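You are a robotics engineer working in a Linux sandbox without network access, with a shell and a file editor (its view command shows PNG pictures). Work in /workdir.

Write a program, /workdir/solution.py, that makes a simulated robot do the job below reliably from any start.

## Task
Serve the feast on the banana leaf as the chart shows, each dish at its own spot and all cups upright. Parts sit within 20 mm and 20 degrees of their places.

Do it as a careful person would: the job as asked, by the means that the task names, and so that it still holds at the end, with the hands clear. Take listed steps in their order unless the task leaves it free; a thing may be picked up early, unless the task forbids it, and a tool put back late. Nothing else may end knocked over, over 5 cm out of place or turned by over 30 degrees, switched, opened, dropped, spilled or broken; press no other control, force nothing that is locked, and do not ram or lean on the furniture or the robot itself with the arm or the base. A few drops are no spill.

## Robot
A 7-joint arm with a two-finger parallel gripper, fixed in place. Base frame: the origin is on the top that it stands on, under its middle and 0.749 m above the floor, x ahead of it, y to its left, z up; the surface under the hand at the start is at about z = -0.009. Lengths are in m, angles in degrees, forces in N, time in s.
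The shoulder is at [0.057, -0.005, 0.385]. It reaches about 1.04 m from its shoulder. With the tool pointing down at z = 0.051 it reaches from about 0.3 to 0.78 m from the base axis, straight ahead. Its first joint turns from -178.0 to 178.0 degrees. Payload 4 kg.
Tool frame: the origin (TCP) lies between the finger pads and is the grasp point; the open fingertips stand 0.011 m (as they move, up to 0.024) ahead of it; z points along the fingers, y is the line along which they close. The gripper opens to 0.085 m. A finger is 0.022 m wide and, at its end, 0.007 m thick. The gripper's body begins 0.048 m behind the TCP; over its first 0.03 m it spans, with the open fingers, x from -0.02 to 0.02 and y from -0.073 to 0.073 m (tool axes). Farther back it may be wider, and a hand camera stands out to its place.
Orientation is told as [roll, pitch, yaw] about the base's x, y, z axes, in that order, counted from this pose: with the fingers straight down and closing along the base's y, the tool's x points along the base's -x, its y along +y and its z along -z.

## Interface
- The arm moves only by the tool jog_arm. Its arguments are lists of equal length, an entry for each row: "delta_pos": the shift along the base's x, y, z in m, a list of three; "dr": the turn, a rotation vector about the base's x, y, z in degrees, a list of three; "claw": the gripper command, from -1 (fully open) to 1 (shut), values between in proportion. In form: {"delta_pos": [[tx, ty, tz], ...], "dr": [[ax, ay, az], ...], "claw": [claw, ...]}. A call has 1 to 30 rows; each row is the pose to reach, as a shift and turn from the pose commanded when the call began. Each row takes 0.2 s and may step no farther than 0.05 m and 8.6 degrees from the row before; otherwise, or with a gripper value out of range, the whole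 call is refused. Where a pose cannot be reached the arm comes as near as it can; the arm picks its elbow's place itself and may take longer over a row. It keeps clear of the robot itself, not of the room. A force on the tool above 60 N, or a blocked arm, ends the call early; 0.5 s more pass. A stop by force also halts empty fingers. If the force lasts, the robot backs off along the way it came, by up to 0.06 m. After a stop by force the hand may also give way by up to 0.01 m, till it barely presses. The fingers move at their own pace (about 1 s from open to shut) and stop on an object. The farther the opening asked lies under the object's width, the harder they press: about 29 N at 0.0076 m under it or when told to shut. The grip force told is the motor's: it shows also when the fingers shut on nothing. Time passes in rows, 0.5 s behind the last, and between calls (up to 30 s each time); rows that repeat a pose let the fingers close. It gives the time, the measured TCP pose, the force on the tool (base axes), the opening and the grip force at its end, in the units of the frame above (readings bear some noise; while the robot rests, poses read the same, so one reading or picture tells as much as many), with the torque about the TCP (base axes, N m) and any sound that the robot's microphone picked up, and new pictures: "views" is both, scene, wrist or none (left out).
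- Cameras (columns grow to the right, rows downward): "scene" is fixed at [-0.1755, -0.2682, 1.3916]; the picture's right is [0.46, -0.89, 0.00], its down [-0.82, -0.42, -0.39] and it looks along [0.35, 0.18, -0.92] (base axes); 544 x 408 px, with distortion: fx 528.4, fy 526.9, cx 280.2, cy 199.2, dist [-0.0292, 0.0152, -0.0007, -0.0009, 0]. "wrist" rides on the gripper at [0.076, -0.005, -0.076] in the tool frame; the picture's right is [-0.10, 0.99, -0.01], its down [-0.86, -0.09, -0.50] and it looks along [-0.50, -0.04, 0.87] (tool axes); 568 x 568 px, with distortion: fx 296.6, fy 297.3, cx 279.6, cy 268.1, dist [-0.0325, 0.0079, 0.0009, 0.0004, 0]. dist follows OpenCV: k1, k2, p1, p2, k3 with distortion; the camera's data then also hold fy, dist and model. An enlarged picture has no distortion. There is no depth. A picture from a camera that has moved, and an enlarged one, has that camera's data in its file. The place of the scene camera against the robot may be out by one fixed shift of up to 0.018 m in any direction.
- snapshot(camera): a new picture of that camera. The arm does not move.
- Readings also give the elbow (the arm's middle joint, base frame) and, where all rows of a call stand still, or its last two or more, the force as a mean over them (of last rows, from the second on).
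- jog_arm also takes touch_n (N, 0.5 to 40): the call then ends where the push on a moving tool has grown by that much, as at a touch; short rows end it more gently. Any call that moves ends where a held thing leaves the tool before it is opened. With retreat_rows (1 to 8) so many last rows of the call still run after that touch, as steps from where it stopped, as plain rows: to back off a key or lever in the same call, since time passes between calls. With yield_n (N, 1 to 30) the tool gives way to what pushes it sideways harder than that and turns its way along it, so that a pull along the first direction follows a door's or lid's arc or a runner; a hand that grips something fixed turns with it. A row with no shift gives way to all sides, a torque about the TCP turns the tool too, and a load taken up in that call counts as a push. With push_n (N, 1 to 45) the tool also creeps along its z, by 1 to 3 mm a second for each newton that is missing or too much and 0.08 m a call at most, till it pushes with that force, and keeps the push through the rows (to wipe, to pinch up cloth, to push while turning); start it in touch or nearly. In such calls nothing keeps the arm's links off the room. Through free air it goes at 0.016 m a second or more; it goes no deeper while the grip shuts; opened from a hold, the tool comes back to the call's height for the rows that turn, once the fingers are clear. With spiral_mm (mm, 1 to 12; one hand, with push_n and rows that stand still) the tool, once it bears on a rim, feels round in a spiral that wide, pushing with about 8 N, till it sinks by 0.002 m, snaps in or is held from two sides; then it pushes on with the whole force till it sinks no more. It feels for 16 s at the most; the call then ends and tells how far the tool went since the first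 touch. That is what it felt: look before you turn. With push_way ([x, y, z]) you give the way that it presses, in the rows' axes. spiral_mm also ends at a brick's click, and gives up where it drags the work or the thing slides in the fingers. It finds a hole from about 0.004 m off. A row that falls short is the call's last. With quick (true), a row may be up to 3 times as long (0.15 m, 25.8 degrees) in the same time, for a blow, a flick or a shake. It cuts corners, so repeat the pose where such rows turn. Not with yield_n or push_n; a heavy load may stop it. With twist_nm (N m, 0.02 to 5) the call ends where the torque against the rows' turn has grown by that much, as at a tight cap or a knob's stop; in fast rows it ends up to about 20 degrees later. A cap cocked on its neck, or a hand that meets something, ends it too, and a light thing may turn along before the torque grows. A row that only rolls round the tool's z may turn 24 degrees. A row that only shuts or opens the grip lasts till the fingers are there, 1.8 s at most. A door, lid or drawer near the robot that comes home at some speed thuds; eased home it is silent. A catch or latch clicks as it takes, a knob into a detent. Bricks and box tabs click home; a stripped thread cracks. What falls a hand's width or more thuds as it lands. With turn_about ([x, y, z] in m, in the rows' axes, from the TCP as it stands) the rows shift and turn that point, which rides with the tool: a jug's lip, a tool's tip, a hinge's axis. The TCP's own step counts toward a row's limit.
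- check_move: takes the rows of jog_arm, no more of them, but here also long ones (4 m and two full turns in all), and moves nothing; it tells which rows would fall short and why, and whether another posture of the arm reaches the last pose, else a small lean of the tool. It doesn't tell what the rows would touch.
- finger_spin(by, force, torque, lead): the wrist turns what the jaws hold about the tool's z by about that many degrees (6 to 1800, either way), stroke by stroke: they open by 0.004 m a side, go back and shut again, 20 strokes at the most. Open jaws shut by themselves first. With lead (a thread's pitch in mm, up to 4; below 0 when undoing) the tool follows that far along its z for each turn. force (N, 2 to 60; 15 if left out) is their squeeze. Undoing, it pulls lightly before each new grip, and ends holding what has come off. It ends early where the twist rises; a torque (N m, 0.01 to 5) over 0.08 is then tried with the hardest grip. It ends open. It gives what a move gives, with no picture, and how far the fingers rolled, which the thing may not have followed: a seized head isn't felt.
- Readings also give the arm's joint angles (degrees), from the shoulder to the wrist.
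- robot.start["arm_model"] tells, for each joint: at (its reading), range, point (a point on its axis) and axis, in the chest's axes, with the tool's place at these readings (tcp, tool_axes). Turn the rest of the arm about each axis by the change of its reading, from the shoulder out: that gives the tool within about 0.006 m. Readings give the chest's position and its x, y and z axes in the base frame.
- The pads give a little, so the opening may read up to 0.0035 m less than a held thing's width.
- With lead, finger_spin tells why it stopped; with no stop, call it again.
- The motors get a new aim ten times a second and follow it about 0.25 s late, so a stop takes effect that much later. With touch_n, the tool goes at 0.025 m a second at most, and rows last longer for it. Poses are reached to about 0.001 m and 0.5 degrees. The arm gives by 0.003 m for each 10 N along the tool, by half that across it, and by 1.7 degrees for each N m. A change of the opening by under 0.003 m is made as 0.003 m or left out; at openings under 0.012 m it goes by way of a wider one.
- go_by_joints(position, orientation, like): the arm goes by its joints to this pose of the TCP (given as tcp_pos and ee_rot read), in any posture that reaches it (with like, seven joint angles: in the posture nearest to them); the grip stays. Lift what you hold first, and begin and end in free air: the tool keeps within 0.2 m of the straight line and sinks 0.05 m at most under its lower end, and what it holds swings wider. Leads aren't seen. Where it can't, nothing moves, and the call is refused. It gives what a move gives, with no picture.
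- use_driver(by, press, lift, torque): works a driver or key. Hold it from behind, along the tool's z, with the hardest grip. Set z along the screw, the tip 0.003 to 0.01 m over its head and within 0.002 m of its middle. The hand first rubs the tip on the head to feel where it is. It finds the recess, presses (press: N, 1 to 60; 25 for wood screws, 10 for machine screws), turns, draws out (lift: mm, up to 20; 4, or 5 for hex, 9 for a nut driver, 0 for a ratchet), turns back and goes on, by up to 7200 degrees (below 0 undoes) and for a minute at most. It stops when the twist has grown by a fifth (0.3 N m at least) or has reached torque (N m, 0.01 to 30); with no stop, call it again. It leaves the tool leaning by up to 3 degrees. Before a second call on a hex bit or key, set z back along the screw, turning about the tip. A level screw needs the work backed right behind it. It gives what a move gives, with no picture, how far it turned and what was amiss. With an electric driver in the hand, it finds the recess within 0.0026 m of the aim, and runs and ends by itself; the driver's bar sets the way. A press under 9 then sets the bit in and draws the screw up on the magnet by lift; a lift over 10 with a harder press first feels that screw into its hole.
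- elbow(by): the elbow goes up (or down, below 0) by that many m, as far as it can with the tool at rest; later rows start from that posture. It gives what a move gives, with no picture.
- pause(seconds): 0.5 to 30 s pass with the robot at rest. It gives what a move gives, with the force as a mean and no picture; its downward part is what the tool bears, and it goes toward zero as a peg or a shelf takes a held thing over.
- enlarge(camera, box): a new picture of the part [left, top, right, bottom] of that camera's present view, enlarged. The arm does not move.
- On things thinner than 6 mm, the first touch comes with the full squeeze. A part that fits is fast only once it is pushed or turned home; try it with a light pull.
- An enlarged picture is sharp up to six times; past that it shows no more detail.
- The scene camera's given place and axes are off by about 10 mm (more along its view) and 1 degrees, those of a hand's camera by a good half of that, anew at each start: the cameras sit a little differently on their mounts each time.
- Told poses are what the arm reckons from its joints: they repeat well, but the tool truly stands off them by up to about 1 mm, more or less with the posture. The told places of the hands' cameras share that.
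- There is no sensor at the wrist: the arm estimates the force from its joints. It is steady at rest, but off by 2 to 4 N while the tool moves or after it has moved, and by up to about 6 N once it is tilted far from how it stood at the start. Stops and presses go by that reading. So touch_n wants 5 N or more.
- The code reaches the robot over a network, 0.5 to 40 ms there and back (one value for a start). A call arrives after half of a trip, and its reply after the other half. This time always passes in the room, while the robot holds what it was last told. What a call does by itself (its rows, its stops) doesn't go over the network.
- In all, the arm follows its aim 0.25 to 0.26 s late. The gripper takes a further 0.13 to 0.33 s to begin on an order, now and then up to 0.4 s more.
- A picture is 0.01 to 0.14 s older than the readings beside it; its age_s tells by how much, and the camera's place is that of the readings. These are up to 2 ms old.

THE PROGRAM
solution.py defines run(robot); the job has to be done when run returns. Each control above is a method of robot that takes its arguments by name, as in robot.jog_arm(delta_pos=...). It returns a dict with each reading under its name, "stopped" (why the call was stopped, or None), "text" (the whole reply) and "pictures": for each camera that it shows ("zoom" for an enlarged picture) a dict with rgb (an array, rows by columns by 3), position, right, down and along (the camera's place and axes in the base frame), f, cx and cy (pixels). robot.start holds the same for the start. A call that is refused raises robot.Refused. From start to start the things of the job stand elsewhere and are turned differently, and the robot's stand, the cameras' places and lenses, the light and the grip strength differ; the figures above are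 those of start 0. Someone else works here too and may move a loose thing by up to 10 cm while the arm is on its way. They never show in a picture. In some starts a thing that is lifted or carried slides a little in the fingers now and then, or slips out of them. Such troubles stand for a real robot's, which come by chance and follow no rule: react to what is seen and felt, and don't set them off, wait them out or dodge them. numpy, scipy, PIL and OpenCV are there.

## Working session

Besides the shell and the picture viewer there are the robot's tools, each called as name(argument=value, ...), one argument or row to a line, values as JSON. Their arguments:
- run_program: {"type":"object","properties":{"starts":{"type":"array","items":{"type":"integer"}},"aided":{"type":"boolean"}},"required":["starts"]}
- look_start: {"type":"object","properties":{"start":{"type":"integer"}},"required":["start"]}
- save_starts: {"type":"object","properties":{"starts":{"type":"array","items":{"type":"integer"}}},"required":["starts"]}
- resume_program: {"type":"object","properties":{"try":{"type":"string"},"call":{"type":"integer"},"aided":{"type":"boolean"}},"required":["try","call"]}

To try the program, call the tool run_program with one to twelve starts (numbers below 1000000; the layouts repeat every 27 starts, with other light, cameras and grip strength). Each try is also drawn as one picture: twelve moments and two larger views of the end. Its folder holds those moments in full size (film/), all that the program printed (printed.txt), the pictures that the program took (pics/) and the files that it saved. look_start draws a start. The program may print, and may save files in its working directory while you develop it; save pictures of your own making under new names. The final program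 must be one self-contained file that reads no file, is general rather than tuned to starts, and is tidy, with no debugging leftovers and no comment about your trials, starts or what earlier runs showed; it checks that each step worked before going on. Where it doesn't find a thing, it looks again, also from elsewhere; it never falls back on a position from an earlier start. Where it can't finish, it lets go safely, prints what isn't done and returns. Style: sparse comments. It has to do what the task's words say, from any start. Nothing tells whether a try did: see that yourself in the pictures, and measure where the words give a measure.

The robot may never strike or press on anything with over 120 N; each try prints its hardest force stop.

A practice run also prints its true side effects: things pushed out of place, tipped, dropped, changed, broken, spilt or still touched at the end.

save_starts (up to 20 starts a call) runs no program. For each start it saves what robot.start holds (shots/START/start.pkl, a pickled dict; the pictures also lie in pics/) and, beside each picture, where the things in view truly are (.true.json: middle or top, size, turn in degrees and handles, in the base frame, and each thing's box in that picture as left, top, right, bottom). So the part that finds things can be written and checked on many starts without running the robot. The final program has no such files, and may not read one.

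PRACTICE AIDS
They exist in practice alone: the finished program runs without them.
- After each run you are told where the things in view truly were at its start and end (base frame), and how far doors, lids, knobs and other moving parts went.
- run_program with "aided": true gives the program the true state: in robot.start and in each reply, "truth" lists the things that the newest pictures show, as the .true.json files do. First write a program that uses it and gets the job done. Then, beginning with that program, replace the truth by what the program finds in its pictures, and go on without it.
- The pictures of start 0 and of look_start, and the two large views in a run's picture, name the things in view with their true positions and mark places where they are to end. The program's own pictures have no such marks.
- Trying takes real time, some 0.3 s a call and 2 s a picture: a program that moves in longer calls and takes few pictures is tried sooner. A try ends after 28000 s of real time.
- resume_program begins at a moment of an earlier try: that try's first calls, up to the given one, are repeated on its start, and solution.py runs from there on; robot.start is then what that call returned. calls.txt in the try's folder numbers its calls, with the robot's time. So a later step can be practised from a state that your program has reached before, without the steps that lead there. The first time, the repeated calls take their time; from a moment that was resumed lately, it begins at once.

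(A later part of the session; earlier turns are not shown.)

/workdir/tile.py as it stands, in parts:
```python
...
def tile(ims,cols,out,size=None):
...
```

```bash
cd /workdir && cat src/40_dishes.py
```

```text
# ---------------------------------------------------------------- the dishes

# Form and size in mm, for a leaf of usual length.
SHAPES = {'cup': ('cup', 50.4, 50.4, 29.8), 'small cup': ('cup', 36.6, 36.6, 23.9),
          'tumbler': ('cup', 46.6, 46.6, 55.8), 'mound': ('dome', 55.8, 55.8, 36.7),
          'pappadam': ('ball', 57.7, 57.7, 19.0), 'fritter': ('ball', 39.7, 39.7, 27.9),
          'chunk': ('cube', 19.8, 19.8, 17.9), 'banana': ('spindle', 79.2, 26.8, 26.6)}

# Name, shape, and the tones of the icon and of the food, against white paper.
MENU = [('thoran', 'cup', (0.03, 0.02, -0.1), (-0.06, -0.07, -0.17)),
        ('curd', 'cup', (0.1, 0.1, 0.11), (0.05, 0.06, 0.06)),
        ('beet', 'cup', (-0.06, -0.96, -0.44), (-0.05, -0.86, -0.34)),
        ('avial', 'cup', (0.0, -0.1, -0.99), (-0.14, -0.22, -0.86)),
        ('beans', 'cup', (-1.12, -0.79, -1.11), (-1.07, -0.73, -1.14)),
        ('pumpkin', 'cup', (-0.07, -0.59, -1.23), (-0.18, -0.71, -1.15)),
        ('ginger', 'small cup', (-0.93, -1.1, -1.09), (-0.81, -1.01, -1.04)),
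        ('mango', 'small cup', (-0.15, -1.03, -1.06), (-0.25, -1.1, -1.19)),
        ('lime', 'small cup', (-0.08, -0.21, -1.18), (-0.13, -0.31, -1.11)),
        ('jaggery payasam', 'tumbler', (-0.65, -0.99, -1.19), (-0.49, -0.83, -1.08)),
        ('milk payasam', 'tumbler', (0.0, -0.03, -0.06), (-0.07, -0.15, -0.18)),
        ('rice', 'mound', (-0.05, -0.11, -0.16), (-0.02, -0.11, -0.14)),
        ('rice', 'mound', (-0.05, -0.11, -0.16), (-0.02, -0.11, -0.14)),
        ('pappadam', 'pappadam', (-0.02, -0.15, -0.63), (-0.05, -0.19, -0.61)),
        ('fritter', 'fritter', (-0.79, -1.09, -1.21), (-0.7, -1.04, -1.19)),
        ('chunk', 'chunk', (-0.1, -0.34, -0.78), (-0.08, -0.28, -0.65)),
        ('chunk', 'chunk', (-0.1, -0.34, -0.78), (-0.08, -0.28, -0.65)),
        ('banana', 'banana', (0.02, -0.08, -1.07), (-0.12, -0.23, -1.02))]


class Shape:
    """A convex body round its middle, as points on its surface."""

    def __init__(self, form, size):
        self.form, self.half = form, np.array(size) / 2
        self.radius = self.half[0]
        self.is_cup = form == 'cup'
        self.is_soft = form in ('dome', 'ball', 'spindle')
        self.period = {'cube': np.pi / 2, 'spindle': 2 * np.pi}.get(form, 0)
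        ring = heading(np.arange(36) * np.pi / 18)
        sphere = np.vstack([np.cos(a) * ring + np.sin(a) * Z for a in np.linspace(-1.5, 1.5, 15)])
        self.rim = None
        if form == 'cup':
            points = np.vstack([ring + Z, 0.96 * ring - Z])
            self.rim = ring * (self.radius - 0.0011) + self.half * Z
        elif form == 'dome':
            points = np.maximum(sphere * (1, 1, 1.35) - 0.35 * Z, -1)
        elif form == 'cube':
            points = np.sign(sphere.round(6)) * 0.75 + 0.25 * sphere
            self.rim = (points * (0.96, 0.96, 0) + 0.92 * Z) * self.half
        elif form == 'spindle':
            x = sphere[:, 2:]
            points = sphere[:, ::-1] * (1 - 0.12 * x * (Y + Z)) + (0.6 * x ** 2 - 0.2) * Y
        else:
            points = sphere
        self.points = points * self.half
        self.footprint = np.sqrt(cv2.contourArea(cv2.convexHull(self.points[:, :2].astype(np.float32))) / np.pi)

    def distance(self, frame, points):
        x, y, z = np.moveaxis(abs((points - pos(frame)) @ rot(frame)), -1, 0)
        length, width, height = self.half
        if self.form == 'cube':
            return outside(x - length, y - width, z - height)
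        return outside(np.hypot(np.maximum(x - length + width, 0), y) - width, z - height)

    def under(self, axes):
        """How far the body reaches down from its middle."""
        return -(axes[..., 2, :] @ self.points.T).min(-1)

    def postures(self, lying):
        if lying:
            return about(Z, np.arange(12) * np.pi / 12) @ about(Y, np.pi / 2)
        return about(Z, np.arange(0, np.clip(self.period, 0.1, np.pi) - 0.01, np.pi / 8))

    def plain(self, lying):
        """The points that give the plainest edge: steel walls mirror what they stand on."""
        return self.points if lying or self.rim is None else self.rim

    def outline(self, frame, view, count=36):
        """Points of the body along its plain edge in the view, with their normals in the picture."""
        body = self.plain(is_lying(frame))
        return round_hull(view.project(apply(frame, body)), count, body)


def is_lying(frame):
    return frame[2, 2] < 0.6


def spin_spread(shape, frame):
    return 0.5 if shape.period or is_lying(frame) else 1e-6


def doubled(normals):
    x, y = normals.T
    return np.c_[x * x - y * y, 2 * x * y]


def tone_gap(a, b):
    """Difference in colour, with little weight on brightness."""
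    gap = np.subtract(a, b)
    return norm(gap - 0.8 * gap.mean(-1, keepdims=True))


def edge_profiles(shape, frame, views, offsets, bands=(0,)):
    """Edge strength across the outline, and how the outline moves as the body shifts and turns."""
    strengths, slopes = [], []
    for view in views:
        body, normals = shape.outline(frame, view)
        points = apply(frame, body)
        pixels = view.project(points)
        slope = np.stack([dot(view.project(points + 1e-4 * axis) - pixels, normals) for axis in np.eye(3)], -1)
        across = normals * norm(slope)[:, None] / 1e-4
        edges = np.mean([lookup(view.edges, pixels[:, None] + across[:, None] * (offsets + band)[:, None])
                         for band in bands], 0)
        seen = view.sees(points)
        strengths.append(dot(edges, doubled(normals)[:, None])[seen] * len(bands) ** 0.6)
        slopes.append(np.c_[unit(slope), np.cross(points - pos(frame), unit(slope))][seen])
    return np.vstack(strengths), np.vstack(slopes)


def fit_body(shape, guess, views, spread, axes=np.eye(3)):
    """The pose whose outline lies on edges in the views, and how well it does.

    The spread says how far the guess may be out: shifts along the axes, then turns about them.
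    """
    def frame_at(x):
        change = basis @ x
        return pose(pos(guess) + change[:3], turn(change[3:]) @ rot(guess))

    basis = np.kron(np.eye(2), axes) * spread
    bands = (-0.0011, 0.0011) if shape.is_cup and not is_lying(guess) else (0,)
    offsets = np.linspace(-0.012, 0.012, 61)
    strength, slope = edge_profiles(shape, guess, views, offsets, bands)
    if len(slope) < 10:
        return guess, 0.0
    grid = np.array(list(product(*(np.linspace(-1, 1, 9) * min(2, 0.008 / s) for s in spread[:3]))))
    cells = np.clip(np.searchsorted(offsets, slope @ basis[:, :3] @ grid.T), 0, len(offsets) - 1)
    merit = np.take_along_axis(cv2.blur(strength, (5, 1)), cells, 1).mean(0)
    if merit.max() < 0.1:
        return guess, 0.0
    x = np.r_[grid[np.argmax(merit - 0.005 * dot(grid, grid))], 0, 0, 0]
    for reach in (0.005, 0.004, 0.003, 0.002, 0.0015, 0.0015):
        offsets = np.linspace(-1.5, 1.5, 31) * reach
        strength, slope = edge_profiles(shape, frame_at(x), views, offsets, bands)
        if len(slope) < 10:
            return guess, 0.0
        strength = strength * np.exp(-0.5 * (offsets / reach) ** 2)
        found, slope, step = offsets[strength.argmax(1)], slope @ basis, np.zeros(6)
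        for _ in range(3):
            weight = 30 / len(slope) * np.clip(strength.max(1), 0, 0.7) / (0.001 ** 2 + (found - slope @ step) ** 2)
            step = np.linalg.solve(slope.T * weight @ slope + np.eye(6), slope.T @ (weight * found) - x)
        x += step
    strength, _ = edge_profiles(shape, frame_at(x), views, np.linspace(-0.0012, 0.0012, 7))
    return frame_at(x), np.minimum(strength.max(1) / 0.7, 1).sum() / max(len(strength), 18) - 0.015 * x @ x


@dataclass(eq=False)
class Sighting:
    shape: Shape
    frame: np.ndarray
    merit: float
    tone: np.ndarray


@dataclass(eq=False)
class Dish:
    name: str
    shape: Shape
    tone: tuple
    goal: np.ndarray
    frame: np.ndarray = None
    lost: bool = True
    tries: int = 0

    def colour_gap(self, tone):
        """How far the tone is from this food's, allowing for glare and for a vivid camera."""
        change = np.linspace(0, 0.6, 13)[:, None]
        glaring = np.log(np.exp(self.tone) + change)
        vivid = np.multiply(self.tone, 1 + 0.6 * change)
        return np.min(tone_gap(np.stack([glaring, vivid]), tone) + 0.2 * change.T)

    def likeness(self, sighting):
        if sighting.shape is not self.shape:
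            return 0.0
        colour = 0.1 if is_lying(sighting.frame) else self.colour_gap(sighting.tone)
        return sighting.merit - 0.5 * colour - 2 * colour ** 2

    def is_served(self, distance=0.008, angle=np.radians(11)):
        if self.lost or self.frame[2, 2] < np.cos(angle) or norm((pos(self.frame) - pos(self.goal))[:2]) > distance:
            return False
        period = self.shape.period
        spin = bearing(self.frame[:3, 0]) - bearing(self.goal[:3, 0])
        return not period or abs((spin + period / 2) % period - period / 2) < angle


def lay_out(icons, room):
    """The dishes, each with the place on the leaf that its icon has on the chart."""
    shapes = {key: Shape(form, np.multiply(size, room.scale / 1000)) for key, (form, *size) in SHAPES.items()}
    misfit = np.array([[tone_gap(icon.tone, tone) + 2 * abs(np.log(drawn / shapes[key].footprint))
                        + abs(np.log(icon.slimness * shapes[key].half[1] / shapes[key].half[0]))
                        for icon in icons for drawn in [(icon.radius - 0.0014) * room.scale]]
                       for _, key, tone, _ in MENU])
    rows, columns = linear_sum_assignment(misfit)
    if len(rows) < len(MENU) or misfit[rows, columns].max() > 0.7:
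        raise Trouble('the chart could not be read')
    note('chart misfit', misfit[rows, columns].max())  # DEV
    return [Dish(name, shapes[key], tone,
                 room.leaf @ pose(pos(icons[k].frame) * room.scale + shapes[key].half * Z, rot(icons[k].frame)))
            for (name, key, _, tone), k in zip(MENU, columns)]


def spacing(a, b):
    return min(a.shape.distance(a.frame, apply(b.frame, np.vstack([b.shape.points[::5], 0 * Z]))).min(),
               b.shape.distance(b.frame, pos(a.frame)))


class Finder:
    """Finds and follows the dishes that rest on the leaf, the board or the table."""

    def __init__(self, room, white, dishes):
        self.room, self.white, self.dishes = room, white, dishes

    def resting(self, shape, place, axes):
        """The poses in which the body may rest here; at the board's edge it may lean."""
        room = self.room
        beyond = room.off_board(place)
        if not -0.007 < beyond < shape.radius + 0.007:
            return [at_height(pose(place, axes), room.ground(place) + shape.under(axes))]
        outward = unit(room.off_board(place + 0.001 * np.eye(3)) - beyond)
        leans = about(np.cross(Z, outward), np.radians(np.arange(28))) @ axes
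        points = shape.points @ leans.swapaxes(1, 2)
        heights = [(-points[..., 2] - BOARD_THICK * (beyond + points @ outward > slack)).max(1)
                   for slack in (0, -0.007, 0.007)]
        return [at_height(pose(place, leans[each.argmin()]), room.level - LEAF_THICK + each.min())
                for each in heights]

    def best_views(self, views, point):
        sights = np.array([view.eye for view in views]) - point
        worth = unit(sights)[:, 2] ** 2 / norm(sights) * (unit(sights)[:, 2] > 0.5)
        ranked = [k for k in np.argsort(-worth)[:9] if worth[k] and views[k].sees(point[None])[0]
                  and not self.room.hides(views[k].eye, point[None])[0]]
        return [views[k] for k in ranked[:5]]

    def tone_of(self, shape, frame, views):
        tones = []
        for view in views:
            body = shape.outline(frame, view)[0]
            inner = body.mean(0) + np.linspace(0.2, 0.75, 5)[:, None, None] * (body - body.mean(0))
            tone, seen = view.sample(apply(frame, inner))
            if seen.mean() > 0.2:
                tones.append(np.median(tone[seen], 0) - self.white)
        return np.median(tones, 0) if tones else np.array([-3, 0, 3])

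    def examine(self, shape, guess, views, spread, axes=np.eye(3)):
        frame, merit = fit_body(shape, guess, views, spread, axes)
        return Sighting(shape, frame, merit, self.tone_of(shape, frame, views))

    def examine_resting(self, shape, guess, views):
        height, tilt = (0.002, 0.08) if 0.6 < guess[2, 2] < 0.99 else (0.0012, 0.04)
        return self.examine(shape, guess, views, np.array([0.02, 0.02, height, tilt, tilt, spin_spread(shape, guess)]))

    def hints(self, view, shapes, lying):
        """Places in one view where the edges look like one of the shapes from above."""
        room = self.room
        height = view.eye[2] - room.level - 0.02
        reach = height + 0.05
        sheet = Sheet(pose(view.eye - height * Z), (-reach,) * 2, (reach,) * 2, max(height / 230, 0.001))
        tone, seen = view.sample(sheet.points)
        edges = cv2.GaussianBlur(edge_field(tone) * seen[..., None], (0, 0), 1.0)
        tone = cv2.blur(tone, (7, 7)) - self.white
        for shape in shapes:
            body, postures = shape.plain(lying), shape.postures(lying)
            zoom = height / (height + 0.02 - shape.half[2] - body[:, 2].mean())
            size = int(norm(shape.half) * zoom / sheet.step) + 2
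            padded, merits = np.pad(edges, ((size, size), (size, size), (0, 0))), []
            for axes in postures:
                flat = (body @ axes.T)[:, :2] * zoom / sheet.step
                cells, normals = round_hull(flat, 48, flat)
                kernel = np.zeros((2 * size + 1, 2 * size + 1, 2), np.float32)
                np.add.at(kernel, tuple((cells.T[::-1] + size).round().astype(int)), doubled(normals) / 48)
                merits.append(cv2.matchTemplate(padded, kernel, cv2.TM_CCORR))
            merit = np.max(merits, 0)
            peaks = (merit == cv2.dilate(merit, disc(8))) & (merit > 0.14) & seen
            places = view.eye + (sheet.points[peaks] - view.eye) / zoom
            frames = pose(places, postures[np.argmax([each[peaks] for each in merits], 0)])
            free = ((room.off_board(places) < 0.25) & (room.clearance(places) > 0.7 * shape.half[1])
                    & ~room.hides(view.eye, places))
            yield from (Sighting(shape, *row) for row in zip(frames[free], merit[peaks][free], tone[peaks][free]))

    def search(self, wanted, views, lying):
        """Bodies that may be the wanted dishes, best first."""
        taken = [dish for dish in self.dishes if not dish.lost and dish not in wanted]
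        shapes = dict.fromkeys(dish.shape for dish in wanted)
        hints = [hint for view in views for hint in self.hints(view, shapes, lying)]
        sightings, tried = [], []
        for hint in sorted(hints, key=lambda hint: -hint.merit):
            shape, place = hint.shape, pos(hint.frame)
            if not lying and min(dish.colour_gap(hint.tone) for dish in wanted if dish.shape is shape) > 0.3:
                continue
            earlier = [norm(pos(other.frame) - place) for other in tried if other.shape is shape]
            if len(earlier) > 40 or min(earlier, default=1) < 0.005 or any(spacing(t, hint) < -0.008 for t in taken):
                continue
            tried.append(hint)
            if chosen := self.best_views(views, place):
                ways = about(Z, np.array([0, np.pi] if shape.form == 'spindle' else [0]))
                best = max((self.examine_resting(shape, guess, chosen) for way in ways
                            for guess in self.resting(shape, place, rot(hint.frame) @ way)),
                           key=lambda sighting: sighting.merit)
                if self.room.clearance(apply(best.frame, shape.points)).min() < -0.006:
                    continue
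                sightings.append(best)
                if len(chosen) > 2 and max(dish.likeness(best) for dish in wanted) > 0.87:
                    taken.append(best)
        return sorted(sightings, key=lambda sighting: -sighting.merit)

    def identify(self, wanted, views, least=0.6, lying=False):
        """Give each wanted dish the body that is most like it; return those that got one."""
        groups = []
        for sighting in self.search(wanted, views, lying) if wanted else ():
            group = next((group for group in groups if spacing(group[0], sighting) < -0.005), [])
            groups += [] if group else [group]
            group.append(sighting)
        if not groups:
            return []
        best = [[max(group, key=dish.likeness) for group in groups] for dish in wanted]
        gain = np.array([[dish.likeness(sighting) - least for sighting in row] for dish, row in zip(wanted, best)])
        for dish, row, sightings in zip(wanted, gain, best):
            if dish.frame is not None:
                moved = norm([pos(sighting.frame) - pos(dish.frame) for sighting in sightings])
                row -= 0.2 * moved + (not dish.lost) * (0.12 + (moved > 0.13))
        found = []
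        for i, j in zip(*linear_sum_assignment(np.maximum(gain, 0), maximize=True)):
            if gain[i, j] > 0:
                note('found', wanted[i].name, pos(best[i][j].frame), round(best[i][j].merit, 2), round(gain[i, j], 2), lying)  # DEV
                wanted[i].frame, wanted[i].lost = best[i][j].frame, False
                found.append(wanted[i])
        return found

    def in_sight(self, dish, view):
        sight = unit(view.eye - pos(dish.frame))
        if sight[2] < 0.68 or (sight @ dish.frame[:3, 2] < 0.6 and not is_lying(dish.frame)):
            return False
        points = apply(dish.frame, dish.shape.outline(dish.frame, view, 16)[0])
        free = view.sees(points) & ~self.room.hides(view.eye, points)
        ray = points + np.linspace(0.01, 0.08, 8)[:, None, None] * sight
        for other in self.dishes:
            if other is not dish and not other.lost:
                free &= other.shape.distance(other.frame, ray).min(0) > 0
        return free.mean() > 0.74

    def confirm(self, dish, view):
        """Tell whether the dish still stands where it stood, and mend its place a little."""
        spread = np.array([0.01, 0.01, 0.0002, 0.005, 0.005, spin_spread(dish.shape, dish.frame)])
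        sighting = self.examine(dish.shape, dish.frame, [view], spread)
        moved = norm(pos(sighting.frame) - pos(dish.frame))
        if dish.likeness(sighting) < 0.6 or moved > 0.004: note('check', dish.name, round(sighting.merit, 2), round(dish.likeness(sighting), 2), round(moved, 4))  # DEV
        if dish.likeness(sighting) < (0.25 if is_lying(dish.frame) else 0.4 if moved < 0.004 else 0.55):
            return False
        if sighting.merit > 0.7 and (unit(view.eye - pos(dish.frame))[2] > 0.8 or moved > 0.006):
            dish.frame = sighting.frame
        return True

    def update(self, view):
        """Check the dishes against a new view; return those that it shows."""
        shown = [dish for dish in self.dishes if not dish.lost and self.in_sight(dish, view)]
        for dish in shown:
            dish.lost = not self.confirm(dish, view)
        shown = [dish for dish in shown if not dish.lost]
        near = [dish for dish in self.dishes if dish not in shown and dish.frame is not None
                and norm((pos(dish.frame) - view.eye)[:2]) < view.eye[2] + 0.1]
        return shown + self.identify(near, [view])
```

```bash
cd /workdir && cat src/50_arm.py src/60_travel.py src/70_task.py src/99_dev.py
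```

```text
# ---------------------------------------------------------------- the arm

class Kinematics:
    """Foretells, for many poses or ways at once, the postures that the arm will take."""

    def __init__(self, start):
        model = start['arm_model']
        chest = pose(start['chest position'], np.array(start['chest axes']).T)
        self.points = apply(chest, np.array(model['point']))
        self.axes = unit(np.array(model['axis']) @ rot(chest).T)
        self.tool = chest @ pose(model['tcp'], turn(turn_vector(np.array(model['tool_axes']).T)))
        self.zero = np.radians(model['at'])
        self.low, self.high = np.radians(model['range']).T
        self.twists = np.zeros((7, 4, 4))
        self.twists[:, :3, :3] = np.cross(np.eye(3), self.axes[:, None])
        self.twists[:, :3, 3] = np.cross(self.points, self.axes)

    def forward(self, angles):
        by = (angles - self.zero)[..., None, None]
        links = np.eye(4) + np.sin(by) * self.twists + (1 - np.cos(by)) * (self.twists @ self.twists)
        for k in range(1, 7):
            links[:, k] = links[:, k - 1] @ links[:, k]
        joints = dot(rot(links), self.points[:, None]) + pos(links)
        return links[:, 6] @ self.tool, joints, dot(rot(links), self.axes[:, None])

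    def solve(self, angles, goals, rounds):
        """The nearest postures that reach the goals, their joints' places, and which of them do."""
        for left in range(rounds, -1, -1):
            tool, joints, axes = self.forward(angles)
            spin = 0.5 * np.cross(rot(tool), rot(goals), axisa=-2, axisb=-2).sum(-2)
            error = np.concatenate([pos(goals) - pos(tool), 0.3 * spin], -1)
            if not left or norm(error).max() < 5e-4:
                return angles, joints, norm(error) < 1.5e-3
            slope = np.concatenate([np.cross(axes, pos(tool)[:, None] - joints), 0.3 * axes], -1)
            for _ in range(2):
                square = slope.swapaxes(1, 2) @ slope + 1e-4 * np.eye(6)
                step = (slope @ np.linalg.solve(square, error[..., None]))[..., 0]
                slope[np.where(step > 0, angles >= self.high, angles <= self.low)] = 0
            step /= np.maximum(1, abs(step).max(-1, keepdims=True) / 0.4)
            angles = np.clip(angles + step, self.low, self.high)

    def postures(self, goals):
        """For each goal, postures with the elbow up and to either side, and which are real."""
        polar = to_polar(goals)
        seeds = np.array([[[angle + side, 0.5, 1.5 * side, 1.6, -side, 1.0, np.clip(roll, -2.6, 2.6)]
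                           for side in (0, -0.35, 0.35, -0.8, 0.8)]
                          for angle, roll in polar[:, [0, 5]]])
        angles, _, found = self.solve(seeds.reshape(-1, 7), np.repeat(goals, seeds.shape[1], 0), 20)
        return angles.reshape(seeds.shape), found.reshape(seeds.shape[:2])

    def strain(self, angles):
        room = np.minimum(angles - self.low, self.high - angles)
        return np.sum(np.maximum(0, 1 - room / 0.2) ** 2, -1)

    def rehearse(self, angles, ways, room):
        """The cost of each way (infinite where it can't be gone) and the posture at its end."""
        worst = np.zeros(len(ways))
        angles = np.array(np.broadcast_to(angles, (len(ways), 7)))
        for goals in ways.swapaxes(0, 1):
            live = np.flatnonzero(np.isfinite(worst))
            if not len(live):
                break
            after, joints, found = self.solve(angles[live], goals[live], 4)
            shoulder, elbow, wrist, flange = joints[:, [1, 3, 5, 6]].swapaxes(0, 1)
            upper = np.linspace(shoulder, elbow, 9)[3:]
            lower = np.concatenate([np.linspace(elbow, wrist, 7), np.linspace(wrist, flange, 4)[1:]])
            gap = np.minimum(post_clearance(upper).min(0) - 0.01,
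                             np.minimum(body_clearance(lower), room.clearance(lower)).min(0)) - 0.048
            jump = abs(after - angles[live]).max(-1)
            swivel = abs(unit(np.cross(elbow - shoulder, wrist - elbow))[:, 2])
            cost = (self.strain(after) + 3 * np.maximum(0, 1 - gap / 0.03) + 3 * np.maximum(0, jump - 0.35)
                    + 3 * np.maximum(0, swivel - 0.35) + 20 * room.stray(lower).max(0))
            worst[live] = np.where(found & (gap > 0), np.maximum(worst[live], cost), np.inf)
            angles[live] = after
        return worst, angles


class Arm:
    """Sends the moves and keeps the latest readings."""

    def __init__(self, robot):
        self.robot = robot
        self.kinematics = Kinematics(robot.start)
        self.calibration = Calibration(self.kinematics)
        self.reading = robot.start
        self.aim = self.tool
        self.asked = FULL_OPEN

    @property
    def tool(self):
        return told_tool(self.reading)

    @property
    def angles(self):
        return np.radians(self.reading['joint angles'])

    @property
    def opening(self):
        return self.reading['gripper_width']

    @property
    def squeeze(self):
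        return self.reading['gripper_force']

    def rows(self, way):
        return dict(delta_pos=(pos(way) - pos(self.aim)).tolist(),
                    dr=np.degrees(turn_vector(rot(way) @ rot(self.aim).T)).tolist(),
                    claw=[float(1 - 2 * self.asked / FULL_OPEN)] * len(way))

    def arrived(self, goal):
        distance, angle = gap_between(self.tool, goal)
        there = not self.reading['stopped'] and distance < 0.004 and angle < 0.03
        self.aim = goal if there else self.tool
        return there

    def follow(self, way, opening=None, **options):
        """Go along the poses; tell whether the last one was reached."""
        if opening is not None:
            self.asked = np.clip(opening, 0, FULL_OPEN)
        for part in np.array_split(way, -(-len(way) // 30)):
            self.reading = self.robot.jog_arm(**self.rows(part), **options)
            if not self.arrived(part[-1]):
                return False
        return True

    def move(self, goal, step=0.04, **options):
        return self.follow(line(self.aim, goal, step), **options)

    def grip(self, opening):
        self.follow(self.aim[None], opening)

    def accepts(self, way):
        keep = np.unique(np.linspace(0, len(way) - 1, 30).round().astype(int))
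        return 'short' not in self.robot.check_move(**self.rows(way[keep]))['text']

    def take_posture(self, goal, angles):
        told = Rotation.from_matrix(rot(goal) @ TOLD_ZERO).as_euler('xyz', degrees=True)
        try:
            self.reading = self.robot.go_by_joints(position=pos(goal).tolist(), orientation=told.tolist(),
                                                   like=np.degrees(angles).tolist())
        except self.robot.Refused:
            return False
        return self.arrived(goal)

    def look(self):
        self.reading = self.robot.jog_arm(**self.rows(self.aim[None]), views='wrist')
        return View(self.reading, self.calibration)


# ---------------------------------------------------------------- getting about

class Pilot:
    """Takes the empty hand from place to place, clear of the room and of the robot itself."""

    def __init__(self, arm, room):
        self.arm, self.room = arm, room
        self.hull = hand_points(FULL_OPEN, 0.015)
        first = View(arm.reading, arm.calibration)
        camera = np.linalg.inv(arm.tool) @ first.frame
        self.eye = pos(camera)
        self.gaze = rot(camera) @ first.local_rays(first.middle * (1, 0.67))[0]
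        self.focal = first.focal[0]

    def hand_gap(self, ways):
        points = apply(ways, self.hull).astype(np.float32)
        return np.minimum(self.room.clearance(points), body_clearance(points)).min(-1)

    def crowding(self, ways):
        """A cost for coming nearer to anything on the way than its two ends must."""
        gaps = self.hand_gap(ways)
        wanted = np.clip(gaps[:, [0, -1]].min(1), 0.004, 0.04)
        least = gaps.min(1)
        return np.where(least > 0.4 * wanted, 3 * np.maximum(0, 1 - least / wanted), np.inf)

    @staticmethod
    def perch(frames):
        """Poses high over the given ones, where the arm is free to change its posture."""
        polar = to_polar(frames)
        polar[..., :3] = np.clip(polar[..., :3], (-1.6, 0.38, HIGH), (1.5, 0.45, 0.46))
        polar[..., 3:5] *= 0.5
        return from_polar(polar)

    def travel(self, goals, costs=0.0, tails=None, opening=None):
        """Go to the best goal from which its tail can be gone on; give its index, or None."""
        arm, kinematics = self.arm, self.arm.kinematics
        tails = goals[:, None] if tails is None else tails
        costs = costs + 0.1 * abs(to_polar(goals)[:, 5] - to_polar(arm.aim)[5])
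        options = []
        for lowest, tuck in ((0.0, 0.0), (0.15, 0.8), (HIGH, 0.5)):
            level = np.maximum(lowest, np.minimum(pos(goals)[:, 2], 0.2))
            first = at_height(arm.aim, np.maximum(level, pos(arm.aim)[2]))
            last = at_height(goals, np.maximum(level, pos(goals)[:, 2]))
            ways = joined(line(arm.aim, first), arc(first, last, tuck=tuck), line(last, goals))
            effort = self.crowding(ways) + lowest + kinematics.rehearse(arm.angles, joined(ways, tails), self.room)[0]
            best = np.argmin(costs + effort)
            options.append((costs[best] + effort[best], best, ways[best], None))
            if options[-1][0] < costs.min() + 0.5:
                break
        else:
            perches = self.perch(goals)
            ways = arc(perches, goals)
            postures, real = kinematics.postures(perches)
            which = np.nonzero(real)[0]
            if len(which):
                effort = kinematics.rehearse(postures[real], joined(ways, tails)[which], self.room)[0]
                total = effort + 0.6 + (costs + self.crowding(ways))[which]
                best = np.argmin(total)
                options.append((total[best], which[best], ways[which[best]], postures[real][best]))
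        for total, index, way, posture in sorted(options, key=lambda option: option[0]):
            if not np.isfinite(total):
                break
            note('travel', np.round([o[0] for o in options], 2), posture is not None, to_polar(goals[index]).round(2))  # DEV
            if posture is not None:
                self.rise()
                if not arm.take_posture(self.perch(goals[index]), posture):
                    raise Trouble('the arm could not change its posture')
            if not arm.follow(way, opening):
                raise Trouble('the arm stopped on its way')
            return index
        return None

    def rise(self):
        arm = self.arm
        lifted = at_height(arm.aim, max(pos(arm.aim)[2], 0.15))
        arm.follow(joined(line(arm.aim, lifted), arc(lifted, self.perch(lifted))))

    def look_at(self, target, distance, way=-Z, roll=0.0):
        """A picture of the target, taken as nearly along the given way as the arm allows."""
        outward = bearing(target - PIVOT)
        leans = np.array(list(product((0, -0.3, 0.3), (0, -0.3, 0.3, -0.6, 0.6), (0,))))
        rolls = np.radians((0, -50, 50, -100, 100, -150, 150))
        level = about(Z, outward + rolls) @ DOWN
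        level = turn(-lean_to(level @ self.gaze)) @ level
        axes = (turn(lean_to(way) + leans @ about(Z, outward).T)[:, None] @ level).reshape(-1, 3, 3)
        goals = pose(target - axes @ (self.eye + distance * self.gaze), axes)
        costs = (3 * norm(leans)[:, None] + 0.4 * abs(rolls - roll)).ravel()
        fit = (self.hand_gap(goals) > 0.02) & within_reach(goals) & (apply(goals, self.hull)[..., 2].min(1) > 0.09)
        keep = np.flatnonzero(fit)[np.argsort(costs[fit])[:24]]
        if not len(keep) or self.travel(goals[keep], costs[keep], opening=FULL_OPEN) is None:
            return None
        return self.arm.look()


def within_reach(frames):
    span = norm(pos(backed(frames, 0.31)) - PIVOT - 0.385 * Z)
    return (span > 0.252) & (span < 0.728)


# ---------------------------------------------------------------- the job

class Server:
    def __init__(self, robot):
        self.arm = Arm(robot)
        self.room = Room()
        self.pilot = Pilot(self.arm, self.room)

    def find_setting(self):
        """Look round from high up till the chart and the leaf are found."""
        arm = self.arm
        angle = to_polar(arm.aim)[0]
        lifted = shifted(arm.aim, 0.03 * Z - 0.02 * heading(angle))
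        arm.follow(joined(line(arm.aim, lifted),
                          line(lifted, pose(PIVOT + 0.38 * heading(angle) + 0.42 * Z, rot(arm.aim)))))
        views = []
        for sweep, lean in (((50, 30, 10, -10, -30, -50), 0.42), ((-60, -40, -20, 0, 20, 40, 60), 0.6)):
            for step in np.radians(sweep) * (1 if angle > 0 else -1):
                if self.pilot.travel(from_polar([[step, 0.33, 0.46, 0, -lean, 0]]), opening=FULL_OPEN) is not None:
                    views.append(arm.look())
            try:
                chart = Chart(views, arm.calibration.adjust(views))
                leaf = chart.leaf_guess(views)
            except Trouble:
                continue
            self.room.chart = chart
            return views, (leaf.min(0) + leaf.max(0)) / 2
        raise Trouble('the chart and the leaf were not found')

    def survey(self, middle):
        """Pictures of the chart, of the leaf and of all that stands round it."""
        chart = self.room.chart
        side = np.sign((pos(self.arm.aim) - middle) @ chart.right) * chart.right
        distance = 0.0013 * self.pilot.focal
        stops = [(middle + u * side + v * chart.back, distance)
                 for u, v in ((0.4, 0.13), (0.42, -0.13), (0.21, -0.16), (0.2, 0.05), (0, -0.08),
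                              (-0.2, 0.05), (-0.21, -0.16), (-0.42, -0.13), (-0.4, 0.13))]
        stops[4:4] = [(chart.middle, 1.15 * distance, unit(chart.back - 1.2 * Z - k * side), 0.0)
                      for k in (0.55, 0, -0.55)]
        return [view for stop in stops if (view := self.pilot.look_at(*stop))]


def run(robot):
    server = Server(robot)
    views, middle = server.find_setting()
    note(middle, server.room.chart.middle, server.room.chart.back)
    views += server.survey(middle)
    note(len(views))


_run = run
def run(robot):
    import pickle, time
    log = [('start', {}, robot.start)]
    class Spy:
        start, Refused = robot.start, robot.Refused
        def __getattr__(self, name):
            def call(**kw):
                try:
                    r = getattr(robot, name)(**kw)
                except robot.Refused as e:
                    log.append((name, kw, {'refused': str(e)})); raise
                log.append((name, kw, r))
                return r
            return call
    import builtins
    out = open('dev.txt', 'w')
    t0 = time.time()
    def note(*a):
        out.write('[%d %.0fs] ' % (len(log) - 1, time.time() - t0) + ' '.join(map(str, a)) + '\n'); out.flush()
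    globals()['note'] = note
    np.set_printoptions(precision=4, suppress=True, linewidth=200)
    try:
        _run(Spy())
    finally:
        note('end cpu', time.process_time())
        for _, _, r in log:
            for p in r.get('pictures', {}).values():
                p.pop('rgb', None)
        pickle.dump(log, open('log.pkl', 'wb'))
```

```bash
cd /workdir && cat dev.py fake.py tmp/det.py tmp/c.py tmp/b.py tile.py; ls runs shots | head -80
```

```text
import json,glob,cv2,numpy as np,os
from tile import tile
np.set_printoptions(precision=4,suppress=True,linewidth=200)
def load(f):
    d=json.load(open(f[:-4]+'.json'))
    d={k:(np.array(v) if isinstance(v,list) else v) for k,v in d.items()}
    d['rgb']=cv2.imread(f)[...,::-1].copy()
    return d
def pics(run,kind='wrist'):
    return [load(f) for f in sorted(glob.glob(f'{run}/pics/*{kind}.png'))]
def truth(s):
    return json.load(open(f'/workdir/shots/{s%27}/pics/000_scene.true.json'))['things']
import pickle
def source(*extra):
    g={'note':print,'__name__':'__main__'}
    for f in sorted(glob.glob('/workdir/src/[0-8]*.py'))+list(extra):
        exec(compile(open(f).read(),f,'exec'),g)
    return g
def log_of(run):
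    L=pickle.load(open(run+'/log.pkl','rb'))
    for kind in ('wrist','zoom'):
        fs=iter(sorted(glob.glob(f'{run}/pics/*{kind}.png'),key=lambda f:int(os.path.basename(f).split('_')[0])))
        for n,kw,r in L:
            if kind in r.get('pictures',{}): r['pictures'][kind]['file']=next(fs,None)
    return L
def views_of(run,S,values=None,upto=10**9,since=1):
    V=[];L=log_of(run);cal=S['Calibration'](S['Kinematics'](L[0][2]))
    if values is not None: cal.values=values
    for k,(n,kw,r) in enumerate(L):
        if since<=k<=upto and 'wrist' in r.get('pictures',{}):
            p=r['pictures']['wrist'];p['rgb']=cv2.imread(p['file'])[...,::-1].copy()
            v=S['View'](r,cal);v.call=k;v.reply=r;V.append(v)
    return V,cal
def runs_surveyed(): return sorted(glob.glob('/workdir/runs/01[12]_*'))
def truth_of(run,upto=10**9):
    T=[]
    for n,kw,r in log_of(run)[:upto]:
        for t in r.get('truth',[]) or []:
            if not any(o['name']==t['name'] and np.linalg.norm(np.subtract(o.get('centre',o.get('top')),t.get('centre',t.get('top'))))<0.01 for o in T): T.append(t)
    return T
def survey(run,S,upto=10**9):
    V,cal=views_of(run,S,upto=upto);f=run+'/cal.pkl'
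    if not os.path.exists(f):
        pts=cal.adjust(V);pickle.dump((cal.values,pts),open(f,'wb'))
    cal.values,pts=pickle.load(open(f,'rb'))
    for v,F in zip(V,cal.cameras(V)): v.frame=F
    return V,cal,pts
def setting(run,S,upto=10**9):
    V,cal,pts=survey(run,S,upto);room=S['Room']();room.chart=S['Chart'](V,pts);f=run+'/room.pkl'
    if not os.path.exists(f):
        white,outline,icons=room.chart.read(V);room.measure(V,outline)
        pickle.dump((white,[vars(i) for i in icons],{k:v for k,v in vars(room).items() if k!='chart'}),open(f,'wb'))
    white,ic,d=pickle.load(open(f,'rb'));vars(room).update(d)
    return V,cal,room,white,[S['Icon'](**i) for i in ic]
"""Kinematic stand-in for the robot, for planner tests."""
from dev import *
class Fake:
    class Refused(Exception): pass
    def __init__(s,S,start):
        s.S=S;s.start=start;s.K=S['Kinematics'](start);s.q=np.radians(start['joint angles']);s.T=s.K.forward(s.q[None])[0][0];s.t=0;s.w=0.085;s.joints=0
    def reply(s):
        S=s.S;T=s.K.forward(s.q[None])[0][0]
        return {'stopped':None,'t':s.t,'text':'','tcp_pos':T[:3,3].tolist(),'ee_rot':S['Rotation'].from_matrix(T[:3,:3]@S['TOLD_ZERO']).as_euler('xyz',degrees=True).tolist(),'joint angles':np.degrees(s.q).tolist(),'gripper_width':s.w,'gripper_force':0,'pictures':s.start['pictures']}
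    def jog_arm(s,delta_pos,dr,claw,**k):
        S=s.S;W=S['pose'](s.T[:3,3]+np.array(delta_pos),S['turn'](np.radians(dr))@s.T[:3,:3])
        d,a=S['gap_between'](np.concatenate([s.T[None],W[:-1]]),W);assert d.max()<0.05 and a.max()<np.radians(8.6),(d.max(),np.degrees(a.max()))
        for T in W: s.q=s.K.solve(s.q[None],T[None],10)[0][0]
        s.T=W[-1];s.t+=0.5+0.2*len(W);return s.reply()
    def go_by_joints(s,position,orientation,like):
        s.t+=abs(np.degrees(s.q)-like).max()/20;s.q=np.radians(like);s.T=s.K.forward(s.q[None])[0][0];s.joints+=1;return s.reply()
    def check_move(s,**k): return {'text':'every row is in reach'}
import sys;sys.path.insert(0,'/workdir')
from dev import *
import time
S=source();globals().update({k:v for k,v in S.items() if k[0]!='_'})
KEY={'thoran':'thoran','curd':'curd','beet':'beet','avial':'avial','fried bean':'beans','pumpkin':'pumpkin','ginger':'ginger','mango':'mango','lime':'lime','jaggery pay':'jaggery payasam','milk':'milk payasam','mound':'rice','papp':'pappadam','fritter':'fritter','chunk':'chunk','small banana':'banana'}
def nm(t): return next((v for k,v in KEY.items() if k in t['name']),None)
SH={m[0]:m[1] for m in MENU}
def one(run):
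    t0=time.time();V,cal,room,white,icons=setting(run,S);T=truth_of(run)
    shapes={k:Shape(f,np.array(s)*room.scale/1000) for k,(f,*s) in SHAPES.items()};inv={v:k for k,v in shapes.items()}
    F=Finder(room,white);G=F.search(V,list(shapes.values()))
    return run,T,[(inv[g.shape],g.frame,g.merit,g.tone) for g in G],time.time()-t0
if __name__=='__main__':
    from multiprocessing import Pool
    cv2.setNumThreads(0)
    pickle.dump(Pool(2).map(one,runs_surveyed()),open('tmp/det.pkl','wb'))
from det import *
def ev(run):
    V,cal,room,white,icons=setting(run,S);T=[t for t in truth_of(run) if nm(t)];N=[];S['note']=lambda *a:N.append(a)
    t0=time.time();D=lay_out(icons,room);F=Finder(room,white,D);F.identify(D,V);t1=time.time()
    F.identify([d for d in D if d.lost and d.shape.is_cup],V,0.35,True)
    out=[]
    for t in T:
        d=min([d for d in D if d.name==nm(t)],key=lambda d:1 if d.lost else norm(pos(d.frame)-t['centre']))
        if d.lost: out.append(('LOST',d.name));continue
        e=(pos(d.frame)-t['centre'])*1000;tilt=np.degrees(np.arccos(d.frame[2,2]))
        if norm(e)>3.5 or abs(tilt-t['tilt'])>6 or t['tilt']>45: out.append((d.name,e.round(1).tolist(),round(tilt),t['tilt']))
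    pickle.dump([d.frame for d in D],open(run+'/dishes.pkl','wb'))
    low=[(a[1],a[3],a[4]) for a in N if a[0]=='found' and (a[4]<0.15 or a[5])];mis=N[0][1];N.clear();t2=time.time()
    n=sum(len(F.update(v)) for v in V)
    return f"{run[-3:]} {t1-t0:.0f}s {t2-t1:.0f}s chart {mis:.2f} lost {[d.name for d in D if d.lost]} {out} low {low} | {n} {(time.time()-t2)/len(V):.1f}s {[a[1:] for a in N if a[0]=='check' and (a[3]<0.55 or a[4]>0.006)]} {[a[1] for a in N if a[0]=='found']}".replace('np.float64','')
from multiprocessing import Pool
cv2.setNumThreads(0)
print('\n'.join(Pool(2).map(ev,runs_surveyed())))
from det import *
ims=[]
R={r[-3:]:r for r in runs_surveyed()}
def crop(v,shape,frame,half=0.05):
    c=pos(frame);d=unit(c-v.eye);r=unit(np.cross(d,Z+0.01*X));u=np.cross(r,d)
    g=np.linspace(-half,half,240);P=c+g[None,:,None]*r-g[:,None,None]*u
    im=lookup(v.rgb,v.project(P))[...,::-1].copy()
    p=apply(frame,shape.outline(frame,v)[0])-v.eye;p=p*(norm(c-v.eye)/(p@d))[:,None]
    for a,b in zip(p@r,p@u): cv2.circle(im,(int(round(119.5+a/half*119.5)),int(round(119.5-b/half*119.5))),1,(0,0,255),-1)
    return im
if __name__=='__main__':
  for key,name in (('239','rice'),('231','rice'),('239','fritter'),('239','banana'),('241','banana'),('239','chunk')):
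    run=R[key];V,cal,room,white,icons=setting(run,S);t=[t for t in truth_of(run) if nm(t)==name][0]
    f,*s=SHAPES[SH[name]];shape=Shape(f,np.array(s)*room.scale/1000);fr=pose(t['centre'],about(Z,np.radians(t['yaw'])))
    W=[v for v in V if v.sees(apply(fr,shape.points)).all()];W.sort(key=lambda v:unit(v.eye-pos(fr))[2])
    ims+=[crop(W[k],shape,fr,0.025 if name=='chunk' else 0.05) for k in np.linspace(0,len(W)-1,6).round().astype(int)]
  tile(ims,6,'tmp/t.png')
import sys,cv2,numpy as np
def tile(ims,cols,out,size=None):
    if size: ims=[cv2.resize(i,size,interpolation=cv2.INTER_AREA) for i in ims]
    h=max(i.shape[0] for i in ims);w=max(i.shape[1] for i in ims)
    rows=-(-len(ims)//cols)
    o=np.zeros((rows*h,cols*w,3),np.uint8)
    for k,i in enumerate(ims):
        if i.ndim==2: i=np.dstack([i]*3)
        o[k//cols*h:k//cols*h+i.shape[0],k%cols*w:k%cols*w+i.shape[1]]=i
    cv2.imwrite(out,o)
if __name__=='__main__':
    tile([cv2.imread(f) for f in sys.argv[3:]],int(sys.argv[2]),sys.argv[1])
runs:
002_start1
004_start0
006_start0
007_start27
008_start2
009_start2
010_start34
010_start40
010_start41
010_start46
011_start217
011_start229
011_start230
011_start236
012_start222
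012_start223
012_start225
012_start227
012_start231
012_start233
012_start239
012_start240
012_start241
012_start242

shots:
0
1
10
100001
11
12
13
14
15
16
17
18
19
2
20
21
22
23
24
25
26
27
28
3
36
4
40
5
51
54
55
6
7
8
9
```

View /workdir/start0/pics/000_scene.png

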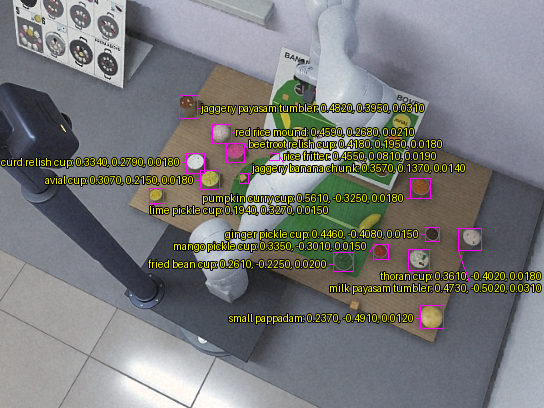

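```bash
cd /workdir && python3 - <<'E'
import cv2
from tile import tile
ims=[cv2.imread(f'shots/{s}/pics/000_scene.png') for s in (1,6,7,9,13,14,18,20,24)]
tile(ims,3,'tmp/t.png')
E
cat shots/0/pics/000_scene.true.json | head -50; ls runs/012_start222
```

```text
{"time_s": 0.0, "things": [{"name": "thoran cup", "centre": [0.361, -0.402, 0.018], "size": [0.051, 0.051, 0.03], "yaw": -25.0, "tilt": 0, "foot_top_z": [0.003, 0.033], "box": [408, 249, 429, 270]}, {"name": "curd relish cup", "centre": [0.334, 0.279, 0.018], "size": [0.051, 0.051, 0.03], "yaw": 165.0, "tilt": 0, "foot_top_z": [0.003, 0.033], "box": [186, 153, 204, 173]}, {"name": "beetroot relish cup", "centre": [0.418, 0.195, 0.018], "size": [0.051, 0.051, 0.03], "yaw": 64.0, "tilt": 0, "foot_top_z": [0.003, 0.033], "box": [226, 143, 244, 162]}, {"name": "avial cup", "centre": [0.307, 0.215, 0.018], "size": [0.051, 0.051, 0.03], "yaw": 159.0, "tilt": 0, "foot_top_z": [0.003, 0.033], "box": [200, 170, 219, 189]}, {"name": "fried bean cup", "centre": [0.261, -0.225, 0.02], "size": [0.051, 0.051, 0.03], "yaw": 45.0, "tilt": 0, "foot_top_z": [0.005, 0.035], "box": [333, 252, 353, 271]}, {"name": "pumpkin curry cup", "centre": [0.561, -0.325, 0.018], "size": [0.051, 0.051, 0.03], "yaw": 74.0, "tilt": 0, "foot_top_z": [0.003, 0.033], "box": [410, 178, 430, 198]}, {"name": "ginger pickle cup", "centre": [0.446, -0.408, 0.015], "size": [0.037, 0.037, 0.024], "yaw": 33.0, "tilt": 0, "foot_top_z": [0.003, 0.027], "box": [425, 227, 439, 241]}, {"name": "mango pickle cup", "centre": [0.335, -0.301, 0.015], "size": [0.037, 0.037, 0.024], "yaw": -33.0, "tilt": 0, "foot_top_z": [0.003, 0.027], "box": [373, 244, 388, 259]}, {"name": "lime pickle cup", "centre": [0.194, 0.327, 0.015], "size": [0.037, 0.037, 0.024], "yaw": 23.0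, "tilt": 0, "foot_top_z": [0.003, 0.027], "box": [149, 188, 163, 203]}, {"name": "jaggery payasam tumbler", "centre": [0.482, 0.395, 0.031], "size": [0.047, 0.047, 0.056], "yaw": -11.0, "tilt": 0, "foot_top_z": [0.003, 0.059], "box": [179, 95, 197, 118]}, {"name": "milk payasam tumbler", "centre": [0.473, -0.502, 0.031], "size": [0.047, 0.047, 0.056], "yaw": -56.0, "tilt": 0, "foot_top_z": [0.003, 0.059], "box": [458, 228, 481, 250]}, {"name": "red rice mound", "centre": [0.359, 0.076, 0.023], "size": [0.056, 0.056, 0.037], "yaw": 17.0, "tilt": 0, "foot_top_z": [0.005, 0.042]}, {"name": "red rice mound", "centre": [0.459, 0.268, 0.021], "size": [0.056, 0.056, 0.037], "yaw": 72.0, "tilt": 0, "foot_top_z": [0.003, 0.04], "box": [212, 124, 231, 143]}, {"name": "small pappadam", "centre": [0.237, -0.491, 0.012], "size": [0.058, 0.058, 0.019], "yaw": 124.0, "tilt": 0, "foot_top_z": [0.003, 0.022], "box": [420, 305, 443, 328]}, {"name": "rice fritter", "centre": [0.455, 0.081, 0.019], "size": [0.04, 0.04, 0.028], "yaw": 75.0, "tilt": 0, "foot_top_z": [0.005, 0.033], "box": [269, 153, 279, 160]}, {"name": "jaggery banana chunk", "centre": [0.357, 0.137, 0.014], "size": [0.02, 0.02, 0.018], "yaw": -22.0, "tilt": 0, "foot_top_z": [0.005, 0.023], "box": [239, 173, 248, 183]}]}cal.pkl
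calls.txt
dev.txt
dishes.pkl
film
film.png
log.pkl
mount.npy
pics
printed.txt
pts.pkl
room.pkl
solution.py
```

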